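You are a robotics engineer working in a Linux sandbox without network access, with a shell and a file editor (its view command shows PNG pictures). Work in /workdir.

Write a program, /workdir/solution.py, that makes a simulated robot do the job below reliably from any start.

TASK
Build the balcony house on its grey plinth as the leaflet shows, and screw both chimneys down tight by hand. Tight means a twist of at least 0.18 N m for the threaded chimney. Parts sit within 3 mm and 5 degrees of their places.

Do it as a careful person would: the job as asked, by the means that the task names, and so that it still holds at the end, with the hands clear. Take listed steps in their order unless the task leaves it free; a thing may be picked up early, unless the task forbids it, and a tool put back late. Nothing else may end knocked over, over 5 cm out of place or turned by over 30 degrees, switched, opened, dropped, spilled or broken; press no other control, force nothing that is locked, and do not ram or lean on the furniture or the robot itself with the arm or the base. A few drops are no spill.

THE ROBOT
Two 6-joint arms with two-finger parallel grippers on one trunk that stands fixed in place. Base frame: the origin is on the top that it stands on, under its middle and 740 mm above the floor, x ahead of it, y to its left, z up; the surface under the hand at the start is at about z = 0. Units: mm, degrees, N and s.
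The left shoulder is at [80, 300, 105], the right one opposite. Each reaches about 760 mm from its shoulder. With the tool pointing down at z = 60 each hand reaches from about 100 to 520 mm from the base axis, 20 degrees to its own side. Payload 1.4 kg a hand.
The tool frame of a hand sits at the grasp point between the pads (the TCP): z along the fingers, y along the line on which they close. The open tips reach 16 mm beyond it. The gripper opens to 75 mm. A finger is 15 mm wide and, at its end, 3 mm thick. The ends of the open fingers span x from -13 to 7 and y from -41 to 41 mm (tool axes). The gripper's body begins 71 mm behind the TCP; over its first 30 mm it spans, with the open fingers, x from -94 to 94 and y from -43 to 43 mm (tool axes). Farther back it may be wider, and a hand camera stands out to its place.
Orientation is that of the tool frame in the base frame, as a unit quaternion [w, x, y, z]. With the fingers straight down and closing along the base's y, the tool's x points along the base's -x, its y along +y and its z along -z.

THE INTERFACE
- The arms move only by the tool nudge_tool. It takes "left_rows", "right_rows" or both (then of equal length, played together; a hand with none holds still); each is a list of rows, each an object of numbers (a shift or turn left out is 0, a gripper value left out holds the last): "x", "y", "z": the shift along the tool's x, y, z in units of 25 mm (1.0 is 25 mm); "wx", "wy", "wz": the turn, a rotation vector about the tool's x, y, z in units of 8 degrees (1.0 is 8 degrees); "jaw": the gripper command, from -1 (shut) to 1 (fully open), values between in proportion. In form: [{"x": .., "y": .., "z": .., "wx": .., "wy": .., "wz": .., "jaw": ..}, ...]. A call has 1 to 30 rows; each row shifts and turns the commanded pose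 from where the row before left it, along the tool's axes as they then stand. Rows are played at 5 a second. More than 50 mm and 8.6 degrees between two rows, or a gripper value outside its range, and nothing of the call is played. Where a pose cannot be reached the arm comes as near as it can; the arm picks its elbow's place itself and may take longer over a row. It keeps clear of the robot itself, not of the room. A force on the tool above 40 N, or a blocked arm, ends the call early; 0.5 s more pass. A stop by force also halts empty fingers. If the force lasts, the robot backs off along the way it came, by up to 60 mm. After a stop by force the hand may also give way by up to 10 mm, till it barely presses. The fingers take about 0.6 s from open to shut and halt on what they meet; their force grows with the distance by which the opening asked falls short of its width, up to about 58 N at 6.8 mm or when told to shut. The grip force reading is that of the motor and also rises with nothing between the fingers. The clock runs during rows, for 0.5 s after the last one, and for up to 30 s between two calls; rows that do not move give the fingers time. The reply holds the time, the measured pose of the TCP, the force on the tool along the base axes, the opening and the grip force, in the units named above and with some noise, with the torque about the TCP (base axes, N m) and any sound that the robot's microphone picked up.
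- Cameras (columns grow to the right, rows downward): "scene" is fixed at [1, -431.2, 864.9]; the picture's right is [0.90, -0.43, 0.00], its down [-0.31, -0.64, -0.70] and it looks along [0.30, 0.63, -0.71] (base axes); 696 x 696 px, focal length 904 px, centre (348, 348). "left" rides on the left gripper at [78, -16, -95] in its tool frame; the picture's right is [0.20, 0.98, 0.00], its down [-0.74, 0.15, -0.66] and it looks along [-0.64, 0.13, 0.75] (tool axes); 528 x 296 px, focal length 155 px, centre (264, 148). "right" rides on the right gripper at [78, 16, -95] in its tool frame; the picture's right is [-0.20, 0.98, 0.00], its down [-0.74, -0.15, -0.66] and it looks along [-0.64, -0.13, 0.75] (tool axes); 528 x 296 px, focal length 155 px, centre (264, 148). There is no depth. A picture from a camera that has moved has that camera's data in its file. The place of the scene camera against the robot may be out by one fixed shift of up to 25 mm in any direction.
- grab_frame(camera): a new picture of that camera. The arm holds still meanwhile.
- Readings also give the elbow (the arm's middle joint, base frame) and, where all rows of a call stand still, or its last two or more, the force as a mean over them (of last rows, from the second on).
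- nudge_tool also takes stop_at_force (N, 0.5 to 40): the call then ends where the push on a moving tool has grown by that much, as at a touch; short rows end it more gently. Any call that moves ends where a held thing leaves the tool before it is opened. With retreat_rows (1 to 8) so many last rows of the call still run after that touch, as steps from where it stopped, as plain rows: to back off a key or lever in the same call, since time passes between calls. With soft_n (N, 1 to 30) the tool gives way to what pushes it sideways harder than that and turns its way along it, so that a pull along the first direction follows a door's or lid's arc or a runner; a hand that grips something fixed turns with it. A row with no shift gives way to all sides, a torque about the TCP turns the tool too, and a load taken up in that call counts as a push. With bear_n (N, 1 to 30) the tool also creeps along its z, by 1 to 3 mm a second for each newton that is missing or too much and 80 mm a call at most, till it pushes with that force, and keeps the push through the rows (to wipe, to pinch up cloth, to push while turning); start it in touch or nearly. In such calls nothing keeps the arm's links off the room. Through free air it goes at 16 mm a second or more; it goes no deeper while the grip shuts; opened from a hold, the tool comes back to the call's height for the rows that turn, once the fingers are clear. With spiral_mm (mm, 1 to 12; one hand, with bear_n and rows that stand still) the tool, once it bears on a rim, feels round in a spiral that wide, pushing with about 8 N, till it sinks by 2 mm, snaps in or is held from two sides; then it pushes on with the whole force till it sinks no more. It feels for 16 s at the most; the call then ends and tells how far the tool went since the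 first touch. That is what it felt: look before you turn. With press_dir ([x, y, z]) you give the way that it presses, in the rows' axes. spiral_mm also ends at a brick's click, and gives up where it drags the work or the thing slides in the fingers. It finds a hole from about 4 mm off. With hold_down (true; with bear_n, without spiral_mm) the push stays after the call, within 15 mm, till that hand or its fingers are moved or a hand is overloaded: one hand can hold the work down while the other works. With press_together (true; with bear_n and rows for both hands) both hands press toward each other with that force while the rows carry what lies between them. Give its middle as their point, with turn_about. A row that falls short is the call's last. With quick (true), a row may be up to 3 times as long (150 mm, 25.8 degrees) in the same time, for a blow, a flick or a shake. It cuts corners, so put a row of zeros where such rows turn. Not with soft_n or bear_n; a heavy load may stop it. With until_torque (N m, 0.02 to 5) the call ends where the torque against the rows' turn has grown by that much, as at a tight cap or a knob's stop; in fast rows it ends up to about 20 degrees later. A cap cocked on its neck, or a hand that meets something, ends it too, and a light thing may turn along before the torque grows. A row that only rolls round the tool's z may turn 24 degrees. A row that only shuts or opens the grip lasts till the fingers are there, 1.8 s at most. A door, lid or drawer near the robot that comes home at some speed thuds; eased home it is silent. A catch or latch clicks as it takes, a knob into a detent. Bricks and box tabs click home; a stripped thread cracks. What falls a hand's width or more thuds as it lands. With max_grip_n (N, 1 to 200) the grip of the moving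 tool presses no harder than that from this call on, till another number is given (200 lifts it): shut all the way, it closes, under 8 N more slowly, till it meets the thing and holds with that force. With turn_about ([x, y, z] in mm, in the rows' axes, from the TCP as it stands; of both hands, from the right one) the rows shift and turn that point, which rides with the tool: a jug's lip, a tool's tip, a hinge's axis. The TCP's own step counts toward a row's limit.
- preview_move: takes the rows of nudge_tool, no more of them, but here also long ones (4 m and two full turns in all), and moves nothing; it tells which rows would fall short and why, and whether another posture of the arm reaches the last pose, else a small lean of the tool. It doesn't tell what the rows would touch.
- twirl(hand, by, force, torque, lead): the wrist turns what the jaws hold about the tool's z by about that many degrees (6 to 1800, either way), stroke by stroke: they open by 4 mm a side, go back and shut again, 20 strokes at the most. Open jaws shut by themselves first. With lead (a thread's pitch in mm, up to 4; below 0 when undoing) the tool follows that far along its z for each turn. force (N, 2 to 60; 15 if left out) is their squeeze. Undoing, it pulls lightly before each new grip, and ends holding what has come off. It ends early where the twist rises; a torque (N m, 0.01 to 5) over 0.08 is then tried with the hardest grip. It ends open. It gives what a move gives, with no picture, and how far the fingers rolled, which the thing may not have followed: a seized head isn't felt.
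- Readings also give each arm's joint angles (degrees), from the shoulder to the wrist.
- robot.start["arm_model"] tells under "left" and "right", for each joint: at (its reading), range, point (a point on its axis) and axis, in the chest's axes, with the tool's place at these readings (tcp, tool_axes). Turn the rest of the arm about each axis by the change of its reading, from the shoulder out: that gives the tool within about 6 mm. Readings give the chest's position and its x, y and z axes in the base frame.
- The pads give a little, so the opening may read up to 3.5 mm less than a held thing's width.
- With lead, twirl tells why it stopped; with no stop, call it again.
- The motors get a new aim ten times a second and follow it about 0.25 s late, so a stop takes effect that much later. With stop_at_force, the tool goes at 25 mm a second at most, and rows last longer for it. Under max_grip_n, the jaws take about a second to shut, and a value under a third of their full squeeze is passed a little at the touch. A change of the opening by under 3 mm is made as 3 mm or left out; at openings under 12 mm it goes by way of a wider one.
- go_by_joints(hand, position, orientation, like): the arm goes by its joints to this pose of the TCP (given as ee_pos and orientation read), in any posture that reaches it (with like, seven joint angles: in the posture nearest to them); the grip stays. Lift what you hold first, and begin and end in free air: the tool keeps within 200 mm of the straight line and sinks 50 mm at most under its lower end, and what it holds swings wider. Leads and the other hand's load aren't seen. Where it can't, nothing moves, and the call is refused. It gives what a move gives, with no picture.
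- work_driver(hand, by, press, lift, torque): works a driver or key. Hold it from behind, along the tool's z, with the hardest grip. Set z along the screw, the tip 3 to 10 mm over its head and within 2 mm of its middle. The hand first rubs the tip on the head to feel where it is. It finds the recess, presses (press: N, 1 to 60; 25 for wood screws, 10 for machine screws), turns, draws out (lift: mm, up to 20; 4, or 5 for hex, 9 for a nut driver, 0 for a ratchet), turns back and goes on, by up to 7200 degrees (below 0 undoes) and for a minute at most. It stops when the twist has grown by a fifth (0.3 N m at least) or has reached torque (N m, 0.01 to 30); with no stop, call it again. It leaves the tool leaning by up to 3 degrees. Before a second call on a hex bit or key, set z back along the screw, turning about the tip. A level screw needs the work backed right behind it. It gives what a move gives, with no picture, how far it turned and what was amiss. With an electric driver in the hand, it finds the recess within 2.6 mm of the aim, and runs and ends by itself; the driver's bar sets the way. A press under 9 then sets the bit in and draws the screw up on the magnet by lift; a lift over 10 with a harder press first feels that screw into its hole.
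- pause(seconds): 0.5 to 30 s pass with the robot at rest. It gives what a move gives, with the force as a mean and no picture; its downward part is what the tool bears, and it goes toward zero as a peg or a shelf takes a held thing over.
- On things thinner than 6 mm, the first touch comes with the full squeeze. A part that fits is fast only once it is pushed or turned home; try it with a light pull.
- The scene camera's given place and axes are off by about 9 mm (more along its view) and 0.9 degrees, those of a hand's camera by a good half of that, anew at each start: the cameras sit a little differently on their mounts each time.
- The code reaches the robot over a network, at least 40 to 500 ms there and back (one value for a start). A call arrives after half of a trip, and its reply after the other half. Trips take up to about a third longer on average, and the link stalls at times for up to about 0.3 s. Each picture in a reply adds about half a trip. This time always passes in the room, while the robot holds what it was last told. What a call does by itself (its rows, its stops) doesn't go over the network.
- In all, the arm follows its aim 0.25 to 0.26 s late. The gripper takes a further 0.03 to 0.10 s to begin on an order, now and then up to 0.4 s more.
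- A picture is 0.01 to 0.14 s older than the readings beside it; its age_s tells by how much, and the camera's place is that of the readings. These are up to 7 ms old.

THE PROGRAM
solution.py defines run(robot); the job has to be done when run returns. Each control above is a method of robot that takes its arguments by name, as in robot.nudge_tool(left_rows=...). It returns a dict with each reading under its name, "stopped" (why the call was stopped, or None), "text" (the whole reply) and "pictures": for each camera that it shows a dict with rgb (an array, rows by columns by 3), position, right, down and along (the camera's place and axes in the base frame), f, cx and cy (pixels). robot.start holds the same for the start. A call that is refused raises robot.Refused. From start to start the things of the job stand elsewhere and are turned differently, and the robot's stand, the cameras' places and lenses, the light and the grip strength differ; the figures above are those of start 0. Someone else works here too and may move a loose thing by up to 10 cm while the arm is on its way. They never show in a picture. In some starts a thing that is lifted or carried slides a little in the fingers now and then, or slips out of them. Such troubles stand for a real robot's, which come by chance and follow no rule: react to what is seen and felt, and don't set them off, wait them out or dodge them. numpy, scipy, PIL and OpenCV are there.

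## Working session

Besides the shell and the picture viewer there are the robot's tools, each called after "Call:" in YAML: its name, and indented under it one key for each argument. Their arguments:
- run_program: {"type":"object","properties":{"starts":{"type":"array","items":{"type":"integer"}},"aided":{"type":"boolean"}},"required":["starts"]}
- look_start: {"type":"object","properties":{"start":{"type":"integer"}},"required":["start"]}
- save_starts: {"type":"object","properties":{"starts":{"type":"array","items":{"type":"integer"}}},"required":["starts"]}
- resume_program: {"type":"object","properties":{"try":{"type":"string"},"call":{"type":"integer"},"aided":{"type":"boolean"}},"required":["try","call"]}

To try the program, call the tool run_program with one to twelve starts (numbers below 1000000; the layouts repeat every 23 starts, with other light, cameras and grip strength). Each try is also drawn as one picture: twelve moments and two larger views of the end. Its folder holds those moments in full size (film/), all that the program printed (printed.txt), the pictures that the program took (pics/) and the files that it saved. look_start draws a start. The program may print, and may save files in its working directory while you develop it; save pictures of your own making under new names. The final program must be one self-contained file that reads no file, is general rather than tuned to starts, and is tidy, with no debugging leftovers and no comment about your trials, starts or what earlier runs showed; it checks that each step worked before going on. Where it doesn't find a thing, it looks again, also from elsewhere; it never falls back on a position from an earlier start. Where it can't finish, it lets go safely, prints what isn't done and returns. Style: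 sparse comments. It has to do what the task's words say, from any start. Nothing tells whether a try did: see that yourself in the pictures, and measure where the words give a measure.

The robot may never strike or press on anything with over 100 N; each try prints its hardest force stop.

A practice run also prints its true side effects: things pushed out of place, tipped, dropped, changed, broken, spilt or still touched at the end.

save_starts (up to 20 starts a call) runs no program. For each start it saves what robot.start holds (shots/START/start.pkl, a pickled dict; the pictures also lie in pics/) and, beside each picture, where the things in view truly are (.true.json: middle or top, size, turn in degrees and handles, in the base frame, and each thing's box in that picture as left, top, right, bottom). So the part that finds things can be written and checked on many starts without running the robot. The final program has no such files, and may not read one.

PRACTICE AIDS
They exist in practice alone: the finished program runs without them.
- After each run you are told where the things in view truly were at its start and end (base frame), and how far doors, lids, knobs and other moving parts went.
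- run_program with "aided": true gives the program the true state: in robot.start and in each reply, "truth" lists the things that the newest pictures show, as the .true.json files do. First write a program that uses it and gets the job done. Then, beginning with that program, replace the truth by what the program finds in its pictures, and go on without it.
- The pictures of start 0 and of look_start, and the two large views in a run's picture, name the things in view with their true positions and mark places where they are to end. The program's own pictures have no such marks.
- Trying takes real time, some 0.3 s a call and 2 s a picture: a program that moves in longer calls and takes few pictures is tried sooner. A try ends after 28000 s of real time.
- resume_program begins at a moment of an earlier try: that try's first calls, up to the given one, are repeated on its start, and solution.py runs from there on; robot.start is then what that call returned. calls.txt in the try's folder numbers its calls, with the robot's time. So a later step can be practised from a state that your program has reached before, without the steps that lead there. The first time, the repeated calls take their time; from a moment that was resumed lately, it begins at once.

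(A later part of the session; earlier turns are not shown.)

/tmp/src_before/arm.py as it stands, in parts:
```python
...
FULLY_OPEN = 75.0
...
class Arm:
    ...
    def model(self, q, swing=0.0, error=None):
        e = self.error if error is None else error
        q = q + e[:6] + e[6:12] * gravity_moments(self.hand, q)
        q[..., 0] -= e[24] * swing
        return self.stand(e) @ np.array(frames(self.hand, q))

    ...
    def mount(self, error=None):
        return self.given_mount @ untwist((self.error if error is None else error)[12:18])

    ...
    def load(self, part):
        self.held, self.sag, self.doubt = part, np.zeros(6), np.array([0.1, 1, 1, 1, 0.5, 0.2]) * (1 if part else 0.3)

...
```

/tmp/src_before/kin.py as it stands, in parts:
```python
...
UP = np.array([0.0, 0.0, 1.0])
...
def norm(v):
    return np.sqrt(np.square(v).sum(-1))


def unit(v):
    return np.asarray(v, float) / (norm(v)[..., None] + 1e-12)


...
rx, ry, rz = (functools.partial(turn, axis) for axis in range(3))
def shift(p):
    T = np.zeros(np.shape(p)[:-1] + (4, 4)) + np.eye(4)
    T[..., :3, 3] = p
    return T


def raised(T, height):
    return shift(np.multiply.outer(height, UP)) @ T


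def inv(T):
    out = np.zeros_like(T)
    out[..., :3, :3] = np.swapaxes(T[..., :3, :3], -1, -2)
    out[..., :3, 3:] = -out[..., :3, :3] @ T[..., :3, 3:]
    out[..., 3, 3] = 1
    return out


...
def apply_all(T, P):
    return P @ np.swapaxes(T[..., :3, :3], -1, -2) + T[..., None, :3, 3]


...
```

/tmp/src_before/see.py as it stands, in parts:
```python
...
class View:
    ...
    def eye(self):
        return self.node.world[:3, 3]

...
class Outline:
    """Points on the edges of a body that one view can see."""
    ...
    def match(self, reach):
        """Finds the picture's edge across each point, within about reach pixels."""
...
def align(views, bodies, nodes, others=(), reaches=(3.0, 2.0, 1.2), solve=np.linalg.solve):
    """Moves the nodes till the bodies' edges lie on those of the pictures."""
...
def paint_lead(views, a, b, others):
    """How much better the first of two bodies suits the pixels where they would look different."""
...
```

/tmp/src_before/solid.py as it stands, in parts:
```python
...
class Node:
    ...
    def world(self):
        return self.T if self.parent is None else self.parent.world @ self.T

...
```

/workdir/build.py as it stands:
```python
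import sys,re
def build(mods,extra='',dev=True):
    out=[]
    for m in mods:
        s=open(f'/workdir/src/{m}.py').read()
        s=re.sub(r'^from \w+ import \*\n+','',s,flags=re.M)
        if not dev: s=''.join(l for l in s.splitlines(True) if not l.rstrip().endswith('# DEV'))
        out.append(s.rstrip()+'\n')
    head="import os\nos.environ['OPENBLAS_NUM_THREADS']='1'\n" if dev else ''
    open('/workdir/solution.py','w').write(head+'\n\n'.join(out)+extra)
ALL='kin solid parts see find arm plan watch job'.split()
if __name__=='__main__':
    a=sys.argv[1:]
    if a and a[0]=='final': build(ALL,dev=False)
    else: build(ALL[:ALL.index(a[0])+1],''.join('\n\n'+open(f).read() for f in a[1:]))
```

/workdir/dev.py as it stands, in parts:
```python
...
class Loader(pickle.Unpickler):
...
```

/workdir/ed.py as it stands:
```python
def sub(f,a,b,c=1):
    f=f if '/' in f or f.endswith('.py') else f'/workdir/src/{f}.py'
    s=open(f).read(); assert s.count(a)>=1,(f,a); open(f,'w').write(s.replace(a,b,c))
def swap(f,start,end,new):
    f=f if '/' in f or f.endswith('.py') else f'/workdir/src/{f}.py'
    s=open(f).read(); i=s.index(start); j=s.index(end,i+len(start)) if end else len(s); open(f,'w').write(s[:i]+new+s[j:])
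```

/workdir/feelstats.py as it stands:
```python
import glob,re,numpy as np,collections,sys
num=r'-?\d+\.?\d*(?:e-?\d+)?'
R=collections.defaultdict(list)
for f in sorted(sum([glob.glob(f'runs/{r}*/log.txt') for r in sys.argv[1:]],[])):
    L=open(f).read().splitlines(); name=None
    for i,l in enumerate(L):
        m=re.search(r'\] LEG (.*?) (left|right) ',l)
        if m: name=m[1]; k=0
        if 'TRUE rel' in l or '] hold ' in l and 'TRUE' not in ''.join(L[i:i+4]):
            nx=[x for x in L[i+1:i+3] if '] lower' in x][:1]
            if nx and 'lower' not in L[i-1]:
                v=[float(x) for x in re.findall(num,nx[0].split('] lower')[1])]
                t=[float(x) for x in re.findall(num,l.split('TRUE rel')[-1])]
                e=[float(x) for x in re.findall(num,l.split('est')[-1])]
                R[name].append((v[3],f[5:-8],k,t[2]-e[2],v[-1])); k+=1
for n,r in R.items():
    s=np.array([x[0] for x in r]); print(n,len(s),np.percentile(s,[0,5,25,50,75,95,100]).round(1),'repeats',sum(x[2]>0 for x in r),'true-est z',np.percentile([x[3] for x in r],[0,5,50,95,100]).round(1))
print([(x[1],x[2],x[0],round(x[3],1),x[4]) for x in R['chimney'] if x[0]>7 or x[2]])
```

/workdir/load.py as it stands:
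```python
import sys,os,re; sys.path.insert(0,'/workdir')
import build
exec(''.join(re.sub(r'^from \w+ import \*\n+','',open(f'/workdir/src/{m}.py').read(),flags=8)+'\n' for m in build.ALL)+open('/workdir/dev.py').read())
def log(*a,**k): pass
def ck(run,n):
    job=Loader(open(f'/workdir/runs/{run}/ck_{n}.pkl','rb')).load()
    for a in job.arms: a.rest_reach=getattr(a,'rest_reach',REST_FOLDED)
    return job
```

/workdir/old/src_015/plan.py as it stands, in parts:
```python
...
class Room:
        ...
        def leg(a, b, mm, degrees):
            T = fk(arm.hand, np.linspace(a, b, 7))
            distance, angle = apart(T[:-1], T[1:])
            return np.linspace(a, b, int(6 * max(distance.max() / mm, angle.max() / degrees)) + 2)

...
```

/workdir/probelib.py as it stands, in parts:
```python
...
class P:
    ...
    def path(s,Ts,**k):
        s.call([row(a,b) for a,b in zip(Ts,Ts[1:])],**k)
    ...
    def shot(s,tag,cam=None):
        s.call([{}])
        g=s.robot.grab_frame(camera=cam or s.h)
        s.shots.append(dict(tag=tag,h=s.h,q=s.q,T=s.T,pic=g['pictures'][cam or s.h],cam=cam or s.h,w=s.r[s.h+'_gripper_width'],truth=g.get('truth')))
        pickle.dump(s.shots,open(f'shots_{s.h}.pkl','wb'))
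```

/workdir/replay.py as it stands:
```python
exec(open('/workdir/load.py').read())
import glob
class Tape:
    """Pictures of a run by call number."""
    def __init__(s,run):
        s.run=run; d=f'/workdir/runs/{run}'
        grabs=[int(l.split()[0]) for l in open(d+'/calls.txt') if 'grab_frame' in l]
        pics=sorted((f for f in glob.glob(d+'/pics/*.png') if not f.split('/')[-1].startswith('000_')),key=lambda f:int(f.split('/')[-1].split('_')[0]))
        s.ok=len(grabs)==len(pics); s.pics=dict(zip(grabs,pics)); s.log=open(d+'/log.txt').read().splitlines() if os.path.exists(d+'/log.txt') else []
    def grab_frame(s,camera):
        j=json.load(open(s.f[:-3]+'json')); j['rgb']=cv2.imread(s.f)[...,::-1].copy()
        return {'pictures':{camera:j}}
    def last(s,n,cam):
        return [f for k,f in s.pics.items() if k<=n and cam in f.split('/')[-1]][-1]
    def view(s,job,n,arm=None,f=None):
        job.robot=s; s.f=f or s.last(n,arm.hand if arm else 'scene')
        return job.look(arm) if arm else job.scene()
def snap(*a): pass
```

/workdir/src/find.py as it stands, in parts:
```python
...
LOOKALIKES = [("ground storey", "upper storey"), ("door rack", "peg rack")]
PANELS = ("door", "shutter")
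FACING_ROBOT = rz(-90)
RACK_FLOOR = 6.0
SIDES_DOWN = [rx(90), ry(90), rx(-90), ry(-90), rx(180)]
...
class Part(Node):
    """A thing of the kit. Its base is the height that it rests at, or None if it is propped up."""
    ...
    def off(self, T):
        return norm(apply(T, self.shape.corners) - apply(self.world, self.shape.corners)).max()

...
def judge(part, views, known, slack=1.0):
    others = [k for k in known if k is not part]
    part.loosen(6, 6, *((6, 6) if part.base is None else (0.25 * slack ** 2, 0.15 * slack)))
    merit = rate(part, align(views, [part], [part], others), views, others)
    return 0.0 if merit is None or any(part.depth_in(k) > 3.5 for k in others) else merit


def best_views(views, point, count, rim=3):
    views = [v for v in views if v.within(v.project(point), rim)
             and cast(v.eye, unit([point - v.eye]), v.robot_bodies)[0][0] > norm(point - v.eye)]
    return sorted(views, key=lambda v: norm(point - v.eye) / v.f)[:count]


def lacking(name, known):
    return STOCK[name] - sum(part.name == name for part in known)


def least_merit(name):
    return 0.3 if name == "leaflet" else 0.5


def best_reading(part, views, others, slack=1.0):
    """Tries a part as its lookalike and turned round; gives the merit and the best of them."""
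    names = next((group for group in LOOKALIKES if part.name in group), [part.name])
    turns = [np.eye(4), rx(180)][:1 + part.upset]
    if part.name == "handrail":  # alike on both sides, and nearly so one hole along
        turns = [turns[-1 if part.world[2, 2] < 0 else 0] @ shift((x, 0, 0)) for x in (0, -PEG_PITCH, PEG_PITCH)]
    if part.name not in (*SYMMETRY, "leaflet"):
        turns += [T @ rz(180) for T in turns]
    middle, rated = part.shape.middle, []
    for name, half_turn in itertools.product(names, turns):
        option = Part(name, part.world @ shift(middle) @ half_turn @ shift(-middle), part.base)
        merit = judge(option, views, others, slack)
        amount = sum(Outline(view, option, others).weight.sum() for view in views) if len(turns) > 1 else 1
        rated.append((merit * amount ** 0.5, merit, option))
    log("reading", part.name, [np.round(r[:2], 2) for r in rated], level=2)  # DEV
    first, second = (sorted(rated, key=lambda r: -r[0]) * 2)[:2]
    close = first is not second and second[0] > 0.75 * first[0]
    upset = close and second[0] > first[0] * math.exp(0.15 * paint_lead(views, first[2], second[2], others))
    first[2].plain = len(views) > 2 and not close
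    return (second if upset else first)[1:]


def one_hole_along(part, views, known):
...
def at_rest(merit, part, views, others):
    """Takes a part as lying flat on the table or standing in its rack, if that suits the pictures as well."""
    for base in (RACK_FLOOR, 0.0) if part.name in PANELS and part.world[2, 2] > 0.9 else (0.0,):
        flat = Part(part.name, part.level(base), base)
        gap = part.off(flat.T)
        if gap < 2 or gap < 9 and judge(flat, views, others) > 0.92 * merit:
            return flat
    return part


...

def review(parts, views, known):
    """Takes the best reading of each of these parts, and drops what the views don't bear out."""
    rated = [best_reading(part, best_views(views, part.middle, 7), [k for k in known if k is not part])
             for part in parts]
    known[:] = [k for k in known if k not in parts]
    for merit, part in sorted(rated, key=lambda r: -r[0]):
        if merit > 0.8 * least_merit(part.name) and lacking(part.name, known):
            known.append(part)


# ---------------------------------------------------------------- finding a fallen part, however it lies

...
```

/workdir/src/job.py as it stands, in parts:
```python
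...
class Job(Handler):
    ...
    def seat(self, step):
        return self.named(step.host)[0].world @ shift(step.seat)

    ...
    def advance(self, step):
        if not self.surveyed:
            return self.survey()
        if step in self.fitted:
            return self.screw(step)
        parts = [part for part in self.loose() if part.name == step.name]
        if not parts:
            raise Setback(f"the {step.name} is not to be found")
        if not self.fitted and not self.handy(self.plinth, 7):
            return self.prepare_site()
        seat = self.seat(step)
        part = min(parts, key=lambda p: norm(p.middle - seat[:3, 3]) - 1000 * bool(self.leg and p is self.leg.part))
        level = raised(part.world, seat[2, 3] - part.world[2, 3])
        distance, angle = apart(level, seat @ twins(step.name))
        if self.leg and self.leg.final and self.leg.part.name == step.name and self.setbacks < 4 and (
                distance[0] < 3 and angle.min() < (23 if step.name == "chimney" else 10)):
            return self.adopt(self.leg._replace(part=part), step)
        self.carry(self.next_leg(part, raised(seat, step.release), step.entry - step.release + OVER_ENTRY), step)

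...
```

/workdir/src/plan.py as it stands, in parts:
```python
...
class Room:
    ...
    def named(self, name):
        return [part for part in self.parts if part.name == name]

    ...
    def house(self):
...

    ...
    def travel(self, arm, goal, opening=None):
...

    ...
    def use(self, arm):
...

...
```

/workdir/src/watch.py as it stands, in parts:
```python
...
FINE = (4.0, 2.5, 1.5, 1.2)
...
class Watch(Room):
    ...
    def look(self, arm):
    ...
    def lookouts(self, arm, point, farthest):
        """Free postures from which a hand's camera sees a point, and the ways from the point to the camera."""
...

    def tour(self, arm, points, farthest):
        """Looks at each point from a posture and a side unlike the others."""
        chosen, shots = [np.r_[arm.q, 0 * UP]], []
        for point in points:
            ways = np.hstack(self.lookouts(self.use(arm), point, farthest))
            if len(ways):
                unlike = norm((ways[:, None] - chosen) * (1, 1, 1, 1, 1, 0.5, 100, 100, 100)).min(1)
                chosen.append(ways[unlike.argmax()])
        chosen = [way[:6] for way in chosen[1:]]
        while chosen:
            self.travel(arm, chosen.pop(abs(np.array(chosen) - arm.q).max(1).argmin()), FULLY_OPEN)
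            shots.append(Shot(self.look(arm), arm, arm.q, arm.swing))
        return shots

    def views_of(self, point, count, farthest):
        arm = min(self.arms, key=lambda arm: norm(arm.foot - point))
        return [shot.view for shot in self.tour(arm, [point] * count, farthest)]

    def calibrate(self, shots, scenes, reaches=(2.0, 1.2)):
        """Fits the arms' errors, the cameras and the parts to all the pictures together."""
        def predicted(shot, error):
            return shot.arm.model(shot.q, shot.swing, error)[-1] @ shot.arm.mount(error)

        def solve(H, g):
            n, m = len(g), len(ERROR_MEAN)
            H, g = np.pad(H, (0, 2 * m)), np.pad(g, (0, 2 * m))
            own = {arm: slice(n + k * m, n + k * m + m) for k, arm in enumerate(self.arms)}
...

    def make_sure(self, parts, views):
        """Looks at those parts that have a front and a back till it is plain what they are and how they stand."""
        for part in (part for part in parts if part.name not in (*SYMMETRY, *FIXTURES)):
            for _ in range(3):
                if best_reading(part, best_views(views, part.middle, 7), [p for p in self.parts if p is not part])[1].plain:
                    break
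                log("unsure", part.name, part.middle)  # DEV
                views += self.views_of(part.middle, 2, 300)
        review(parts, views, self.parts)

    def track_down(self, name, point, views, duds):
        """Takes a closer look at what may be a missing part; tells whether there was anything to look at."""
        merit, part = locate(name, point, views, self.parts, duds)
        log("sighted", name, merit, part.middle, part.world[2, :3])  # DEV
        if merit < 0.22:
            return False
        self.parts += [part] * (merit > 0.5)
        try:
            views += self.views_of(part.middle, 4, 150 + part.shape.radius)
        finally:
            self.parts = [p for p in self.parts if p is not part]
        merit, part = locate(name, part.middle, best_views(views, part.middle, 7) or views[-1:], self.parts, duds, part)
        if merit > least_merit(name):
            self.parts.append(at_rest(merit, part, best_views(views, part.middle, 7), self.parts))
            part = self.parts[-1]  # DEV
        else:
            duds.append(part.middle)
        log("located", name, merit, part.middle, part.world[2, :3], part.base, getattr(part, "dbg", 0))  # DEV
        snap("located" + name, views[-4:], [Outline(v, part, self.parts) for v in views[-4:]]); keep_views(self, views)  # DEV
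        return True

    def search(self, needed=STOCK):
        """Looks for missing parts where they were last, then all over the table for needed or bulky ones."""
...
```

```bash
cd /workdir && cat > t_flip2.py <<'EOF'
exec(open('/workdir/replay.py').read())
for run in sorted(r.split('/')[-1] for p in sys.argv[1:] for r in glob.glob(f'runs/{p}*')):
    t=Tape(run)
    if not t.ok or not t.log: continue
    row=[]
    for l in t.log:
        m=re.match(r'\[(\d+) .*?\] gauge (\w+ storey)',l)
        if m and os.path.exists(f'runs/{run}/ck_{m[1]}.pkl'):
            job=ck(run,int(m[1]))
            if not job.named(m[2]): continue
            part=job.named(m[2])[0]; v=[t.view(job,int(m[1]))]
            align(v,job.house(),[v[0].node],job.parts,FINE)
            mid=part.shape.middle; o=Part(part.name,part.world@shift(mid)@ry(180)@shift(-mid))
            row.append((round(paint_lead(v,part,o,[p for p in job.parts if p is not part]),2)))
            face=round(float(-unit(v[0].eye-part.middle)@part.world[:3,1]),2)
    if row: print(run,int(run.split('start')[1])%23,row,face,v[0].eye.round())
EOF
timeout 550 python t_flip2.py 019 023 033 2>&1 | cut -c1-200
```

```text
019_start26 3 [0.0, 0.96] -0.48 [-223.  542.  647.]
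019_start29 6 [2.38, 1.96] 0.84 [-698. -872. 1099.]
019_start31 8 [2.56, 2.27] 0.83 [-256. -330.  739.]
019_start32 9 [0.0, 0.7] -0.31 [-300. -356.  640.]
019_start33 10 [2.48, 2.43] 0.72 [-154. -294.  799.]
019_start35 12 [1.84, 1.27] 0.86 [-522.  694.  829.]
019_start36 13 [0.1, 0.46] -0.47 [-514.  895. 1115.]
019_start37 14 [2.54, 2.37] 0.74 [-187. -289.  848.]
019_start38 15 [2.01, 1.32] 0.75 [-24. 453. 709.]
019_start39 16 [0.0, -0.27] -0.44 [-152.  477.  658.]
019_start40 17 [2.13, 2.26] 0.28 [ 122.  111. 1026.]
019_start47 1 [1.92, 1.28] 0.72 [-256. 1024. 1180.]
023_start61 15 [2.33, 1.79] 0.75 [-129.  331.  752.]
023_start62 16 [0.0, 0.45] -0.5 [-162.  519.  608.]
023_start72 3 [0.08, 0.75] -0.41 [-215.  420.  748.]
023_start73 4 [1.9, 1.54] 0.83 [-533. 1059.  973.]
023_start74 5 [2.43, 1.96] 0.87 [-480. -665.  819.]
023_start75 6 [2.47, 1.96] 0.87 [-454. -685.  835.]
023_start76 7 [0.0, 0.28] -0.42 [-183.  580. 1199.]
023_start77 8 [2.56, 2.29] 0.8 [-149. -415.  745.]
023_start78 9 [0.0, 0.33] -0.43 [ -76. -409.  795.]
023_start79 10 [2.4, 2.31] 0.45 [-157.  -68. 1317.]
023_start80 11 [2.61, 2.23] 0.78 [ -43. -342.  798.]
023_start81 12 [1.85, 1.24] 0.69 [-189.  729. 1060.]
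033_start105 13 [0.78, 0.81] -0.64 [-133.  834.  826.]
033_start110 18 [2.33] 0.39 [ 113. -330.  890.]
033_start111 19 [1.69, 1.16] 0.68 [-104.  630. 1047.]
033_start114 22 [2.48] 0.56 [  46. -332.  902.]
033_start115 0 [0.0, 0.94] -0.43 [-147. -445.  753.]
033_start116 1 [0.04, 0.0] 0.03 [ 125. -578.  872.]
033_start117 2 [2.52, 2.34] 0.51 [  55. -252.  893.]
033_start118 3 [0.0, 0.39] -0.41 [-220.  403.  764.]
033_start119 4 [1.85, 1.14] 0.69 [-164.  589. 1053.]
033_start120 5 [-2.34] 0.69 [-293. -523. 1120.]
033_start121 6 [2.49, 2.25] 0.84 [-194. -461.  690.]
033_start122 7 [2.52, 1.81] 0.9 [ -122. -1231.   625.]
```

```bash
cd /workdir && cat > t_flip3.py <<'EOF'
exec(open('/workdir/load.py').read())
import glob, multiprocessing as mp
def snap(*a): pass
def one(f):
    run,n=f.split('/')[-2],int(f.split('_')[-1][:-4])
    L=[l for l in open(f'/workdir/runs/{run}/log.txt') if l.startswith(f'[{n} ') and 'located' in l and 'storey' not in l]
    if not L: return
    m=re.search(r'located (\D+) ([\d.]+) ',L[-1]); name=m[1]
    if float(m[2])<0.5: return
    try: job,views,truth=Loader(open(f,'rb')).load()
    except Exception as e: return
    part=job.parts[-1]; others=job.parts[:-1]
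    if part.name!=name or name=='handrail': return
    try:
        near=best_views(views,part.middle,7)
        m=part.shape.middle; out=[]
        for T in (np.eye(4),rx(180)):
            o=Part(name,part.world@shift(m)@T@shift(-m),None); me=judge(o,near,others)
            if not out: first=o
            out.append((round(me,2),round(me*sum(Outline(v,o,others).weight.sum() for v in near)**.5,1),round(paint_lead(near,first,o,others),2)))
    except Exception as e: return f'{run} {n} err {e}'
    return f"{name[:4]} {run} {n} up {part.world[2,2].round(1)} ratio {out[1][1]/out[0][1]:.2f} merits {out[0][0]} {out[1][0]} lead {out[1][2]} n{len(near)}"
with mp.Pool(2) as p:
    print('\n'.join(sorted(r for r in p.imap(one,sorted(glob.glob('/workdir/runs/*/views_*.pkl'))) if r)))
EOF
timeout 550 python t_flip3.py 2>&1 | cut -c1-130
```

```text
/workdir/t_flip3.py:22: RuntimeWarning: invalid value encountered in scalar divide
  return f"{name[:4]} {run} {n} up {part.world[2,2].round(1)} ratio {out[1][1]/out[0][1]:.2f} merits {out[0][0]} {out[1][0]} lead 
balu 018_start19 583 up 1.0 ratio nan merits 0.0 0.0 lead 0.16 n5
balu 019_start37 481 up 1.0 ratio 0.67 merits 0.75 0.5 lead 0.93 n7
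balu 019_start38 432 up 0.0 ratio 0.81 merits 0.56 0.45 lead -0.07 n7
balu 020_start42 473 up -0.0 ratio 0.77 merits 0.62 0.48 lead 0.25 n7
balu 020_start48 456 up 0.0 ratio 0.70 merits 0.68 0.48 lead 0.3 n7
balu 020_start48 490 up 0.0 ratio 0.81 merits 0.58 0.48 lead 0.64 n7
balu 020_start50 66 up 0.0 ratio 0.84 merits 0.63 0.53 lead 0.08 n7
balu 020_start51 252 up -0.0 ratio 0.85 merits 0.55 0.47 lead -0.15 n7
balu 020_start51 435 up -0.0 ratio 0.92 merits 0.57 0.52 lead -0.22 n7
balu 020_start51 465 up -0.0 ratio 0.84 merits 0.51 0.44 lead -0.12 n7
balu 020_start51 495 up -0.0 ratio 0.93 merits 0.61 0.58 lead -0.06 n7
balu 020_start51 528 up -0.0 ratio 0.84 merits 0.55 0.47 lead 0.18 n7
balu 020_start51 558 up -0.0 ratio 0.82 merits 0.68 0.53 lead -0.11 n7
balu 020_start51 588 up -0.0 ratio 0.83 merits 0.59 0.5 lead 0.27 n7
balu 023_start72 514 up -0.0 ratio 0.79 merits 0.56 0.44 lead 0.5 n7
balu 023_start73 66 up -0.0 ratio 0.88 merits 0.64 0.56 lead 0.44 n7
balu 033_start116 436 up 1.0 ratio 0.75 merits 0.72 0.53 lead 0.57 n7
balu 033_start119 71 up 0.0 ratio 0.79 merits 0.65 0.52 lead 0.09 n7
chim 020_start45 90 up 1.0 ratio 0.60 merits 0.8 0.51 lead 0.66 n3
chim 020_start53 621 up 1.0 ratio 0.48 merits 0.64 0.3 lead 0.98 n7
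chim 020_start53 652 up 1.0 ratio 0.46 merits 0.76 0.38 lead 1.08 n7
chim 023_start72 837 up 1.0 ratio 0.66 merits 0.55 0.38 lead 1.34 n7
chim 030_start31 99 up 1.0 ratio 0.55 merits 0.69 0.38 lead 1.33 n7
chim 030_start77 102 up 1.0 ratio 0.49 merits 0.64 0.33 lead 0.63 n7
chim 030_start8 166 up 1.0 ratio 0.52 merits 0.74 0.44 lead 1.43 n7
door 020_start48 195 up 1.0 ratio 0.83 merits 0.83 0.71 lead 1.41 n7
door 020_start48 224 up 1.0 ratio 0.85 merits 0.67 0.59 lead 1.32 n7
door 020_start59 201 up 0.9 ratio 0.84 merits 0.66 0.59 lead 0.87 n7
door 033_start120 1273 up 0.0 ratio 0.87 merits 0.68 0.6 lead 1.27 n7
door 033_start120 371 up 1.0 ratio 0.85 merits 0.7 0.66 lead 1.05 n7
door 033_start120 820 up -0.0 ratio 0.81 merits 0.8 0.63 lead 1.53 n7
floo 019_start29 229 up 1.0 ratio 0.73 merits 0.78 0.6 lead 1.52 n7
floo 023_start61 233 up 1.0 ratio 0.43 merits 0.84 0.4 lead 1.59 n7
floo 033_start105 293 up 1.0 ratio 0.52 merits 0.84 0.51 lead 1.42 n7
floo 033_start117 241 up 1.0 ratio 0.66 merits 0.69 0.5 lead 1.22 n7
roof 019_start35 563 up 1.0 ratio 0.25 merits 0.77 0.2 lead 2.48 n7
roof 019_start39 766 up 1.0 ratio 0.36 merits 0.69 0.27 lead 2.31 n7
roof 020_start41 465 up 1.0 ratio 0.28 merits 0.64 0.19 lead 2.37 n7
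roof 020_start42 745 up -1.0 ratio 0.46 merits 0.54 0.25 lead 1.72 n7
roof 020_start42 769 up 0.3 ratio 0.23 merits 0.77 0.19 lead 2.03 n7
roof 020_start57 600 up 1.0 ratio 0.31 merits 0.8 0.24 lead 2.2 n7
roof 033_start118 249 up 1.0 ratio 0.35 merits 0.72 0.26 lead 2.5 n7
roof 033_start121 607 up 1.0 ratio 0.31 merits 0.67 0.22 lead 2.55 n7
shut 018_start16 1054 up 0.0 ratio 0.80 merits 0.73 0.57 lead 1.7 n5
shut 020_start53 308 up 1.0 ratio 0.74 merits 0.79 0.6 lead 1.14 n7
shut 020_start53 337 up 0.0 ratio 0.72 merits 0.72 0.51 lead 0.89 n7
```

```bash
cd /workdir && cat ed.py && cat > e5.py <<'EOF'
from ed import *
sub('find','''    close = first is not second and second[0] > 0.75 * first[0]
    upset = close and second[0] > first[0] * math.exp(0.15 * paint_lead(views, first[2], second[2], others))
    first[2].plain = len(views) > 2 and not close
    return (second if upset else first)[1:]
''','''    close = first is not second and second[0] > 0.75 * first[0]
    lead = paint_lead(views, first[2], second[2], others) if close else np.inf
    _, merit, best = second if lead < -1 / min(len(views), 3) else first
    best.plain = len(views) > 2 and abs(lead) > 1.1
    return merit, best
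''')
sub('find','''        gap = part.off(flat.T)
''','''        gap, flat.plain = part.off(flat.T), part.plain
''')
sub('find','''        if merit > 0.8 * least_merit(part.name) and lacking(part.name, known):
            known.append(part)
''','''        if merit > 0.8 * least_merit(part.name) and lacking(part.name, known):
            known.append(at_rest(merit, part, best_views(views, part.middle, 7), known) if part.base is None else part)
''')
sub('watch','''    def calibrate(self, shots''','''    def view_from_front(self, arm, body, point):
        postures, ways = self.lookouts(self.use(arm), point, 330)
        sight = unit(apply_all(inv(arm.model(postures)[-1] @ arm.mount()), point[None])[:, 0])
        self.travel(arm, postures[(ways @ body.world[:3, 1] + abs(sight[:, 1] + 0.45)).argmin()], FULLY_OPEN)
        return self.look(arm)

    def calibrate(self, shots''')
sub('watch','''        arm = min(self.arms, key=lambda arm: norm(arm.foot - point))
        return [shot.view for shot in self.tour(arm, [point] * count, farthest)]
''','''        return [shot.view for shot in self.tour(self.nearer_arm(point), [point] * count, farthest)]
''')
sub('watch','''    def views_of(self''','''    def nearer_arm(self, point):
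        return min(self.arms, key=lambda arm: norm(arm.foot - point))

    def views_of(self''')
sub('watch','''                views += self.views_of(part.middle, 2, 300)
        review(parts, views, self.parts)
''','''                views += self.views_of(part.middle, 1, 300)
                views.append(self.view_from_front(self.nearer_arm(part.middle), part, part.middle))
        review(parts, views, self.parts)
''')
EOF
grep -n "best_views" src/*.py | cut -c1-150
```

```text
def sub(f,a,b,c=1):
    f=f if '/' in f or f.endswith('.py') else f'/workdir/src/{f}.py'
    s=open(f).read(); assert s.count(a)>=1,(f,a); open(f,'w').write(s.replace(a,b,c))
def swap(f,start,end,new):
    f=f if '/' in f or f.endswith('.py') else f'/workdir/src/{f}.py'
    s=open(f).read(); i=s.index(start); j=s.index(end,i+len(start)) if end else len(s); open(f,'w').write(s[:i]+new+s[j:])
src/find.py:115:                     key=lambda s: norm(s[0] - s[1].eye) / s[1].f + 9 * (not best_views([s[1]], s[0], 1, 30)))
src/find.py:155:def best_views(views, point, count, rim=3):
src/find.py:219:                matcher, some = Matcher(view, shape.paint[0]), list(dict.fromkeys([view] + best_views(views, spot, 5)))
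src/find.py:233:    rated = [best_reading(part, best_views(views, part.middle, 7), [k for k in known if k is not part])
src/find.py:346:            near = best_views(views, part.middle, 7)
src/watch.py:201:            near = [view for view in best_views(views, part.middle, 2, 12)
src/watch.py:217:                if best_reading(part, best_views(views, part.middle, 7), [p for p in self.parts if p is not part])[1].plain:
src/watch.py:234:        merit, part = locate(name, part.middle, best_views(views, part.middle, 7) or views[-1:], self.parts, duds, part)
src/watch.py:236:            self.parts.append(at_rest(merit, part, best_views(views, part.middle, 7), self.parts))
```

```bash
cd /workdir && cat > e5.py <<'EOF'
from ed import *
sub('find','''    close = first is not second and second[0] > 0.75 * first[0]
    upset = close and second[0] > first[0] * math.exp(0.15 * paint_lead(views, first[2], second[2], others))
    first[2].plain = len(views) > 2 and not close
    return (second if upset else first)[1:]
''','''    close = first is not second and second[0] > 0.75 * first[0]
    lead = paint_lead(views, first[2], second[2], others) if close else np.inf
    _, merit, best = second if lead < -1 / min(len(views), 3) else first
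    best.plain = len(views) > 2 and abs(lead) > 1.1
    log("paint lead", lead, level=2) if close else 0  # DEV
    return merit, best
''')
sub('find','''        gap = part.off(flat.T)
''','''        gap, flat.plain = part.off(flat.T), part.plain
''')
swap('find','def review(','# ---------------------------------------------------------------- finding a fallen','')
sub('watch','''    def tour(self, arm, points, farthest):
        """Looks at each point from a posture and a side unlike the others."""''','''    def tour(self, arm, points, farthest, side=0 * UP):
        """Looks at each point from a posture unlike the others, and rather from a given side."""''')
sub('watch','ways[unlike.argmax()]','ways[(unlike + 300 * ways[:, 6:] @ side).argmax()]')
sub('watch','''    def views_of(self, point, count, farthest):''','''    def views_of(self, point, count, farthest, side=0 * UP):''')
sub('watch','''self.tour(arm, [point] * count, farthest)]''','''self.tour(arm, [point] * count, farthest, side)]''')
swap('watch','    def make_sure(','    def track_down(','''    def make_sure(self, parts, views):
        """Takes the best reading of these parts, if need be after looks at their fronts, and drops false ones."""
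        rated = []
        for part in parts:
            near, others = best_views(views, part.middle, 7), [p for p in self.parts if p is not part]
            for last in (False, False, False, True):
                merit, best = best_reading(part, near, others)
                if last or best.plain or best.name not in FRONTED:
                    break
                log("unsure", part.name, part.middle)  # DEV
                more = self.views_of(best.middle, 2, 330, -best.world[:3, 1])
                near += more
                views += more
            rated.append((merit, at_rest(merit, best, near, others) if best.base is None else best))
        self.parts = [part for part in self.parts if part not in parts]
        for merit, part in sorted(rated, key=lambda r: -r[0]):
            if merit > 0.8 * least_merit(part.name) and lacking(part.name, self.parts):
                self.parts.append(part)

''')
sub('watch','''            self.parts.append(at_rest(merit, part, best_views(views, part.middle, 7), self.parts))
''','''            self.parts.append(part)
            self.make_sure([part], views)
''')
sub('find','''PANELS = ("door", "shutter")
''','''PANELS = ("door", "shutter")
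FRONTED = ("plinth", "ground storey", "floor", "upper storey")
''')
sub('job','''        level = raised(part.world, seat[2, 3] - part.world[2, 3])
''','''        if part.name in FRONTED and not part.plain and self.leg and part is self.leg.part:
            part.base = None
            return self.make_sure([part], self.views_of(part.middle, 3, 260))
        level = raised(part.world, seat[2, 3] - part.world[2, 3])
''')
EOF
python e5.py; grep -n "review" src/*.py | cut -c1-140; grep -n "def lookouts" -B3 -A3 src/watch.py; sed -n '/^\[144 /,/^\[150 /p' runs/033_start120/log.txt | cut -c1-160; sed -n 135,152p runs/033_start120/calls.txt | cut -c1-250; cat src/arm.py
```

```text
src/watch.py:306:        log("reviewed", len(shots), len(self.parts), self.missing())  # DEV
50-        bodies = [MAST_BODY, *arm.other.bodies(), *own[:3], Node(inv(arm.mount()), node, shape=own[-1].shape)]
51-        return View(picture, node, bodies, self.greys.get(arm.hand))
52-
53:    def lookouts(self, arm, point, farthest):
54-        """Free postures from which a hand's camera sees a point, and the ways from the point to the camera."""
55-        q = RANDOM.uniform((-100, -30, 35, -10, 25, -112), (85, 50, 135, 84, 155, 112), (5000, 6))
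56-        tools = arm.model(q)[-1]
[144 263s cpu24] house [0.18 0.63 0.05 0.07 0.06 0.09] [0.81] [array([ 0.76, 68.96]), array([  0.81, 293.95])]
     hold try 0 0.93 79.72 [-0.03 -0.11 -0.1   0.37 -0.99  0.36]
[144 263s cpu24] hold ground storey [-0.93 -0.03 -0.98 -0.38  0.04 -0.1 ] [3.44] [array([ 0.89, 80.45]), array([  0.81, 289.75])]
[150 269s cpu24] SETBACK the left arm fell short of its aim
135 258.1 s grab_frame
136 258.3 s grab_frame
137 258.6 s grab_frame
138 259.8 s nudge_tool
139 260.7 s nudge_tool
140 261.5 s nudge_tool
141 262.4 s nudge_tool
142 263.3 s nudge_tool
143 263.5 s grab_frame
144 263.7 s grab_frame
145 264.8 s nudge_tool
146 265.6 s nudge_tool
147 266.5 s nudge_tool
148 267.4 s nudge_tool
149 268.2 s nudge_tool
150 269.1 s nudge_tool
151 270.0 s nudge_tool
152 271.2 s nudge_tool
from find import *

# ---------------------------------------------------------------- the arms

# True less read: joint zeros, sag per N m, the camera's mount, the foot's place, joint 1's play.
ERROR_MEAN = np.r_[np.zeros(6), 0, 0.04, 0.05, 0.3, 0.85, 0, np.zeros(6), 0, 0, 0, 0, -1, 0, 0.15]
ERROR_SPREAD = np.r_[1, 1, 1, 2.5, 2.5, 2.5, 0.01, 0.03, 0.07, 0.12, 0.3, 0.01,
                     4, 4, 4, 0.6, 0.6, 0.6, 10, 4, 4, 0.4, 0.5, 0.1, 0.04]
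FRICTION_BAND = np.array([0.24, 0.48, 0.58, 0.42, 0.38, 0.42])
FULLY_OPEN = 75.0
REST_FOLDED, REST_STRETCHED = 290.0, 380.0


class Setback(Exception):
    """A step did not work out; the job goes on from what is seen next."""


class Arm:
    """One arm. Its poses are true ones, converted to and from readings by an error model."""

    def __init__(self, robot, hand):
        self.robot, self.hand, self.foot, self.rest_reach = robot, hand, foot(hand), REST_FOLDED
        self.error, self.node = ERROR_MEAN.copy(), Node(np.eye(4))
        self.expected, self.certainty = ERROR_MEAN.copy(), np.diag(ERROR_SPREAD ** -2)
        self.swing, self.q, self.held, self.other, self.balks = 0.0, None, None, None, []
        self.note(robot.start)
        self.aim, self.sag, self.doubt = self.q, np.zeros(6), np.ones(6)
        self.given_mount = inv(fk(hand, self.q)) @ camera_pose(robot.start["pictures"][hand])

    def model(self, q, swing=0.0, error=None):
        e = self.error if error is None else error
        q = q + e[:6] + e[6:12] * gravity_moments(self.hand, q)
        q[..., 0] -= e[24] * swing
        return self.stand(e) @ np.array(frames(self.hand, q))

    def stand(self, error):
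        return shift(self.foot) @ untwist(error[18:24]) @ shift(-self.foot)

    def mount(self, error=None):
        return self.given_mount @ untwist((self.error if error is None else error)[12:18])

    def joints(self, T):
        q = ik(self.hand, inv(self.stand(self.error)) @ T) - self.error[:6]
        q[..., 0] += self.error[24] * self.swing
        return q - self.error[6:12] * gravity_moments(self.hand, q)

    @property
    def tool(self):
        return self.node.T

    def bodies(self):
        links = self.model(self.q)
        return [Node(links[k], shape=shape) for k, shape in LIMB_SHAPES.items()] + [
            Node(self.tool, shape=hand_shape(round(self.width), 2.5))]

    def note_pose(self, reading):
        q = ik(self.hand, reading)
        if self.q is not None:
            self.swing = float(np.clip(self.swing + (q[0] - self.q[0]) / 0.15, -1, 1))
        self.q = q
        self.node.T = self.model(q, self.swing)[-1]

    def note(self, reply):
        self.width = float(reply[self.hand + "_gripper_width"])
        self.squeeze = float(reply[self.hand + "_grip_force"])
        self.torque, self.stop = np.array(reply[self.hand + "_wrist_torque"]), reply.get("stopped")
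        reading = shift(reply[self.hand + "_ee_pos"])
        reading[:3, :3] = Rotation.from_quat(np.roll(reply[self.hand + "_orientation"], -1)).as_matrix()
        self.note_pose(reading)
        self.reply, self.force = reply, np.array(reply[self.hand + "_force"])  # DEV

    def send(self, rows, **options):
        """Plays rows; tells whether they were cut short. A stop ends both arms' aims where they stand."""
        for k in range(0, len(rows), 30):
            reply = self.robot.nudge_tool(**{self.hand + "_rows": rows[k:k + 30]}, **options)
            self.note(reply)
            record(self, len(rows))  # DEV
            if reply["stopped"]:
                self.other.note(reply)
                self.other.aim = self.other.q
            if reply["stopped"] or "out of reach" in reply["text"]:
                self.aim = self.q
                if self.held and "left the tool" in str(reply["stopped"]):
                    raise Setback(f"the {self.held.name} slipped out of the fingers")
                return True
        return False

    def play(self, path, opening=None, touching=False, slack=2.0, **options):
        """Runs through joint readings, aiming beyond them by what friction and weight hold back."""
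        path = np.r_[[self.q], np.clip(path, LOW + 1, HIGH - 1.2)]
        lead = (self.aim - self.q - self.sag).clip(-slack * FRICTION_BAND, slack * FRICTION_BAND)
        aims, run = [fk(self.hand, self.aim)], np.zeros(6)
        for before, q in zip(path, path[1:]):
            way, run = np.sign(q - before), (run + q - before).clip(-0.8, 0.8)
            share = abs(q - before) / np.where(way * lead < FRICTION_BAND, 0.25, 1.5)
            lead = lead + (way * FRICTION_BAND - lead) * np.minimum(share, 1)
            self.aim = q + self.sag + lead
            aim = fk(self.hand, self.aim)
            distance, angle = apart(aims[-1], aim)
            aims += list(straight(aims[-1], aim, 45)[1:]) if distance > 48 or angle > 8.4 else [aim]
        steps = twist(inv(np.array(aims[:-1])) @ np.array(aims[1:])) / (25, 25, 25, 8, 8, 8)
        rows = [dict(zip(("x", "y", "z", "wx", "wy", "wz"), step)) for step in steps.tolist()]
        if opening is not None:
            rows[0]["jaw"] = self.jaw_value(opening)
        self.wanted = path[-1]  # DEV
        stopped = self.send(rows, **options)
        lag = path[-1] - self.q
        if not stopped and not touching and abs(lag).max() < 2:
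            gain = (abs(run) > 0.7) * self.doubt / (self.doubt + 1)
            self.sag, self.doubt = (self.sag + gain * lag).clip(-1.5, 1.5), self.doubt * (1 - gain) + 0.03
        return stopped

    def balk(self, goal):
        self.balks.append(goal)
        raise Setback(f"the {self.hand} arm " + (f"was stopped: {self.stop}" if self.stop else "fell short of its aim"))

    def follow(self, path, opening=None):
        """Plays a path through free air, where a miss at its end shows that the aim is out of step."""
        if self.play(path, opening):
            self.balk(path[-1])
        distance, angle = apart(*fk(self.hand, np.array([self.q, path[-1]])))
        astray = abs(self.q - path[-1]).max() > 6
        if astray or not self.held and (distance > 13 or angle > 2.8):
            log("aim reset", distance, angle)  # DEV
            self.aim = self.aim + self.q - path[-1]
        if astray:
            self.balk(path[-1])

    @staticmethod
    def jaw_value(opening):
        return float(np.clip(2 * opening / FULLY_OPEN - 1, -1, 1))

    def jaws(self, opening):
        self.send([{"jaw": self.jaw_value(opening)}])

    def load(self, part):
        self.held, self.sag, self.doubt = part, np.zeros(6), np.array([0.1, 1, 1, 1, 0.5, 0.2]) * (1 if part else 0.3)

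    def ease(self):
        self.play([self.q], slack=0)

    def line(self, T, step=20.0, **options):
        return self.play(self.joints(straight(self.tool, T, step)[1:]), **options)

    def settle(self, T, within=0.7, step=20.0):
        """Goes straight to a pose and works off what friction and load leave over."""
        goal, beyond = T, np.zeros(3)
        for again in range(6):
            stopped = self.line(shift(beyond) @ goal, step)
            miss = (T - self.tool)[:3, 3]
            miss[2] -= miss[2].clip(-1.5, 1.5)
            askew = apart(self.tool, T)[1] > 0.6 + within / 2
            if stopped or norm(miss) > 14 or norm(miss * (1, 1, 0.7)) < within and not askew:
                break
            goal = T if askew else shift(miss) @ self.tool
            beyond = (beyond + 0.6 * miss * (abs(miss) > 2.5) * bool(again)).clip(-4, (4, 4, 8))
        if stopped or norm(miss) > 5:
            self.balk(self.joints(T))
```

```bash
cd /workdir && cat mv.py; for s in 111 115 116 117 118 119 121 122; do echo == $s; grep -n "SETBACK\|^\[.*END" runs/033_start$s/log.txt | cut -c1-150; done; python feelstats.py 033
```

```text
import sys,pickle,numpy as np; sys.path.insert(0,'src')
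from kin import *
np.set_printoptions(precision=2,suppress=True,linewidth=220)
M=pickle.load(open(f'runs/{sys.argv[1]}/moves.pkl','rb')); a,b=int(sys.argv[2]),int(sys.argv[3]); last={}
for n,h,rows,w,q,aim,sag,f,held in M:
    if a<=n<=b and h in last: print(n,rows,'ask',w-last[h][0],'daim',aim-last[h][1],'got',q-last[h][0],'lead',aim-q-sag,'mm',(fk(h,q)-fk(h,w))[:3,3].round(1))
    last[h]=q,aim
== 111
119:[83 207s cpu22] SETBACK the plinth is not where it was
151:[138 294s cpu25] SETBACK the ground storey is not where it was
250:[281 506s cpu45] SETBACK the right arm fell short of its aim
253:[282 507s cpu45] SETBACK the right arm fell short of its aim
== 115
580:[800 1052s cpu82] END [] ['VmHWM:\t  206952 kB\n']
== 116
343:[414 483s cpu35] SETBACK the baluster could not be reached
702:[1076 1266s cpu84] END [] ['VmHWM:\t  260192 kB\n']
== 117
196:[213 406s cpu26] SETBACK the floor slipped out of the fingers
578:[844 1434s cpu74] END [] ['VmHWM:\t  271944 kB\n']
== 118
240:[226 365s cpu40] SETBACK a part has been moved
600:[869 1200s cpu83] END [] ['VmHWM:\t  283628 kB\n']
== 119
617:[855 1147s cpu70] END [] ['VmHWM:\t  299036 kB\n']
== 121
518:[584 943s cpu116] SETBACK the roof is not where it was
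677:[911 1493s cpu136] END [] ['VmHWM:\t  295648 kB\n']
== 122
175:[129 269s cpu32] SETBACK the ground storey is not where it was
292:[323 550s cpu47] SETBACK the right arm fell short of its aim
489:[626 867s cpu73] SETBACK the right arm fell short of its aim
636:[986 1388s cpu89] END [] ['VmHWM:\t  309680 kB\n']
ground storey 29 [-6.3 -3.9 -1.3  1.2  2.8  3.4  3.7] repeats 0 true-est z [-1.9 -1.5  0.   0.   0. ]
door 195 [-2.   0.1  8.8  9.5  9.9 10.5 11.7] repeats 173 true-est z [-1.4 -0.6  0.3  2.   4.5]
floor 12 [-1.  -1.  -0.9 -0.3  1.5  3.5  3.6] repeats 0 true-est z [-0.8 -0.8  0.1  0.6  0.6]
upper storey 18 [-7.2 -3.  -1.3 -0.3  2.9  3.3  3.4] repeats 0 true-est z [-1.3 -1.2  0.   0.3  0.3]
shutter 15 [-1.6 -1.5 -0.9 -0.2  0.5  3.8  9.3] repeats 1 true-est z [-0.6 -0.6  0.2  0.6  0.8]
baluster 30 [-0.4 -0.1  0.4  0.8  1.4  5.4  8.3] repeats 2 true-est z [-1.  -0.5  0.4  1.5  2.1]
handrail 8 [2.4 2.4 2.5 2.6 2.7 2.9 3.1] repeats 0 true-est z [-0.  -0.   0.6  1.1  1.1]
roof 11 [-2.9 -1.7 -0.2  0.1  3.3 12.3 12.4] repeats 2 true-est z [-4.2 -3.8  0.   0.5  0.9]
chimney 46 [ 5.7  6.5  6.9  9.4 10.4 10.9 11.2] repeats 32 true-est z [-1.3 -1.1 -0.3  0.5  0.8]
[('033_start115', 0, 9.47, 0.4, 1.5), ('033_start115', 1, 10.12, -0.0, 2.1), ('033_start115', 2, 6.67, -0.3, 2.2), ('033_start116', 0, 10.34, -0.1, 4.0), ('033_start116', 1, 11.19, -0.4, 3.7), ('033_start116', 2, 10.89, -0.1, 2.3), ('033_start116', 3, 10.65, -0.8, 3.9), ('033_start116', 4, 9.38, -1.0, 3.1), ('033_start116', 5, 10.81, -0.4, 3.9), ('033_start116', 6, 10.42, -0.9, 3.8), ('033_start116', 7, 10.09, -0.5, 3.6), ('033_start116', 8, 11.0, -1.3, 2.8), ('033_start116', 9, 10.08, 0.3, 3.1), ('033_start116', 10, 10.6, -1.0, 3.0), ('033_start116', 11, 10.63, -0.3, 2.6), ('033_start116', 12, 9.17, -0.7, 2.2), ('033_start116',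 13, 10.45, -1.2, 2.0), ('033_start116', 14, 10.5, -0.6, 3.6), ('033_start116', 15, 10.55, -1.1, 4.2), ('033_start116', 16, 10.84, -0.4, 3.6), ('033_start116', 17, 6.46, -0.1, 3.9), ('033_start116', 0, 9.98, 0.5, 1.3), ('033_start116', 1, 9.2, -0.4, 5.1), ('033_start116', 2, 8.34, 0.8, 3.1), ('033_start116', 3, 10.23, -0.6, 2.7), ('033_start116', 4, 6.75, -0.6, 2.2), ('033_start117', 0, 8.56, 0.3, 3.1), ('033_start117', 1, 9.12, -0.4, 3.7), ('033_start117', 2, 9.02, -1.0, 3.2), ('033_start117', 3, 10.19, -0.1, 2.2), ('033_start117', 4, 6.95, -0.6, 3.1), ('033_start119', 0, 8.7, -0.1, 1.6), ('033_start119', 1, 10.71, -0.6, 4.9), ('033_start119', 2, 9.38, -0.2, 2.7), ('033_start119', 3, 9.92, -0.1, 4.8), ('033_start119', 4, 6.78, -0.2, 4.6), ('033_start121', 0, 8.52, 0.2, 3.4), ('033_start121', 1, 7.25, -0.3, 3.5)]
```

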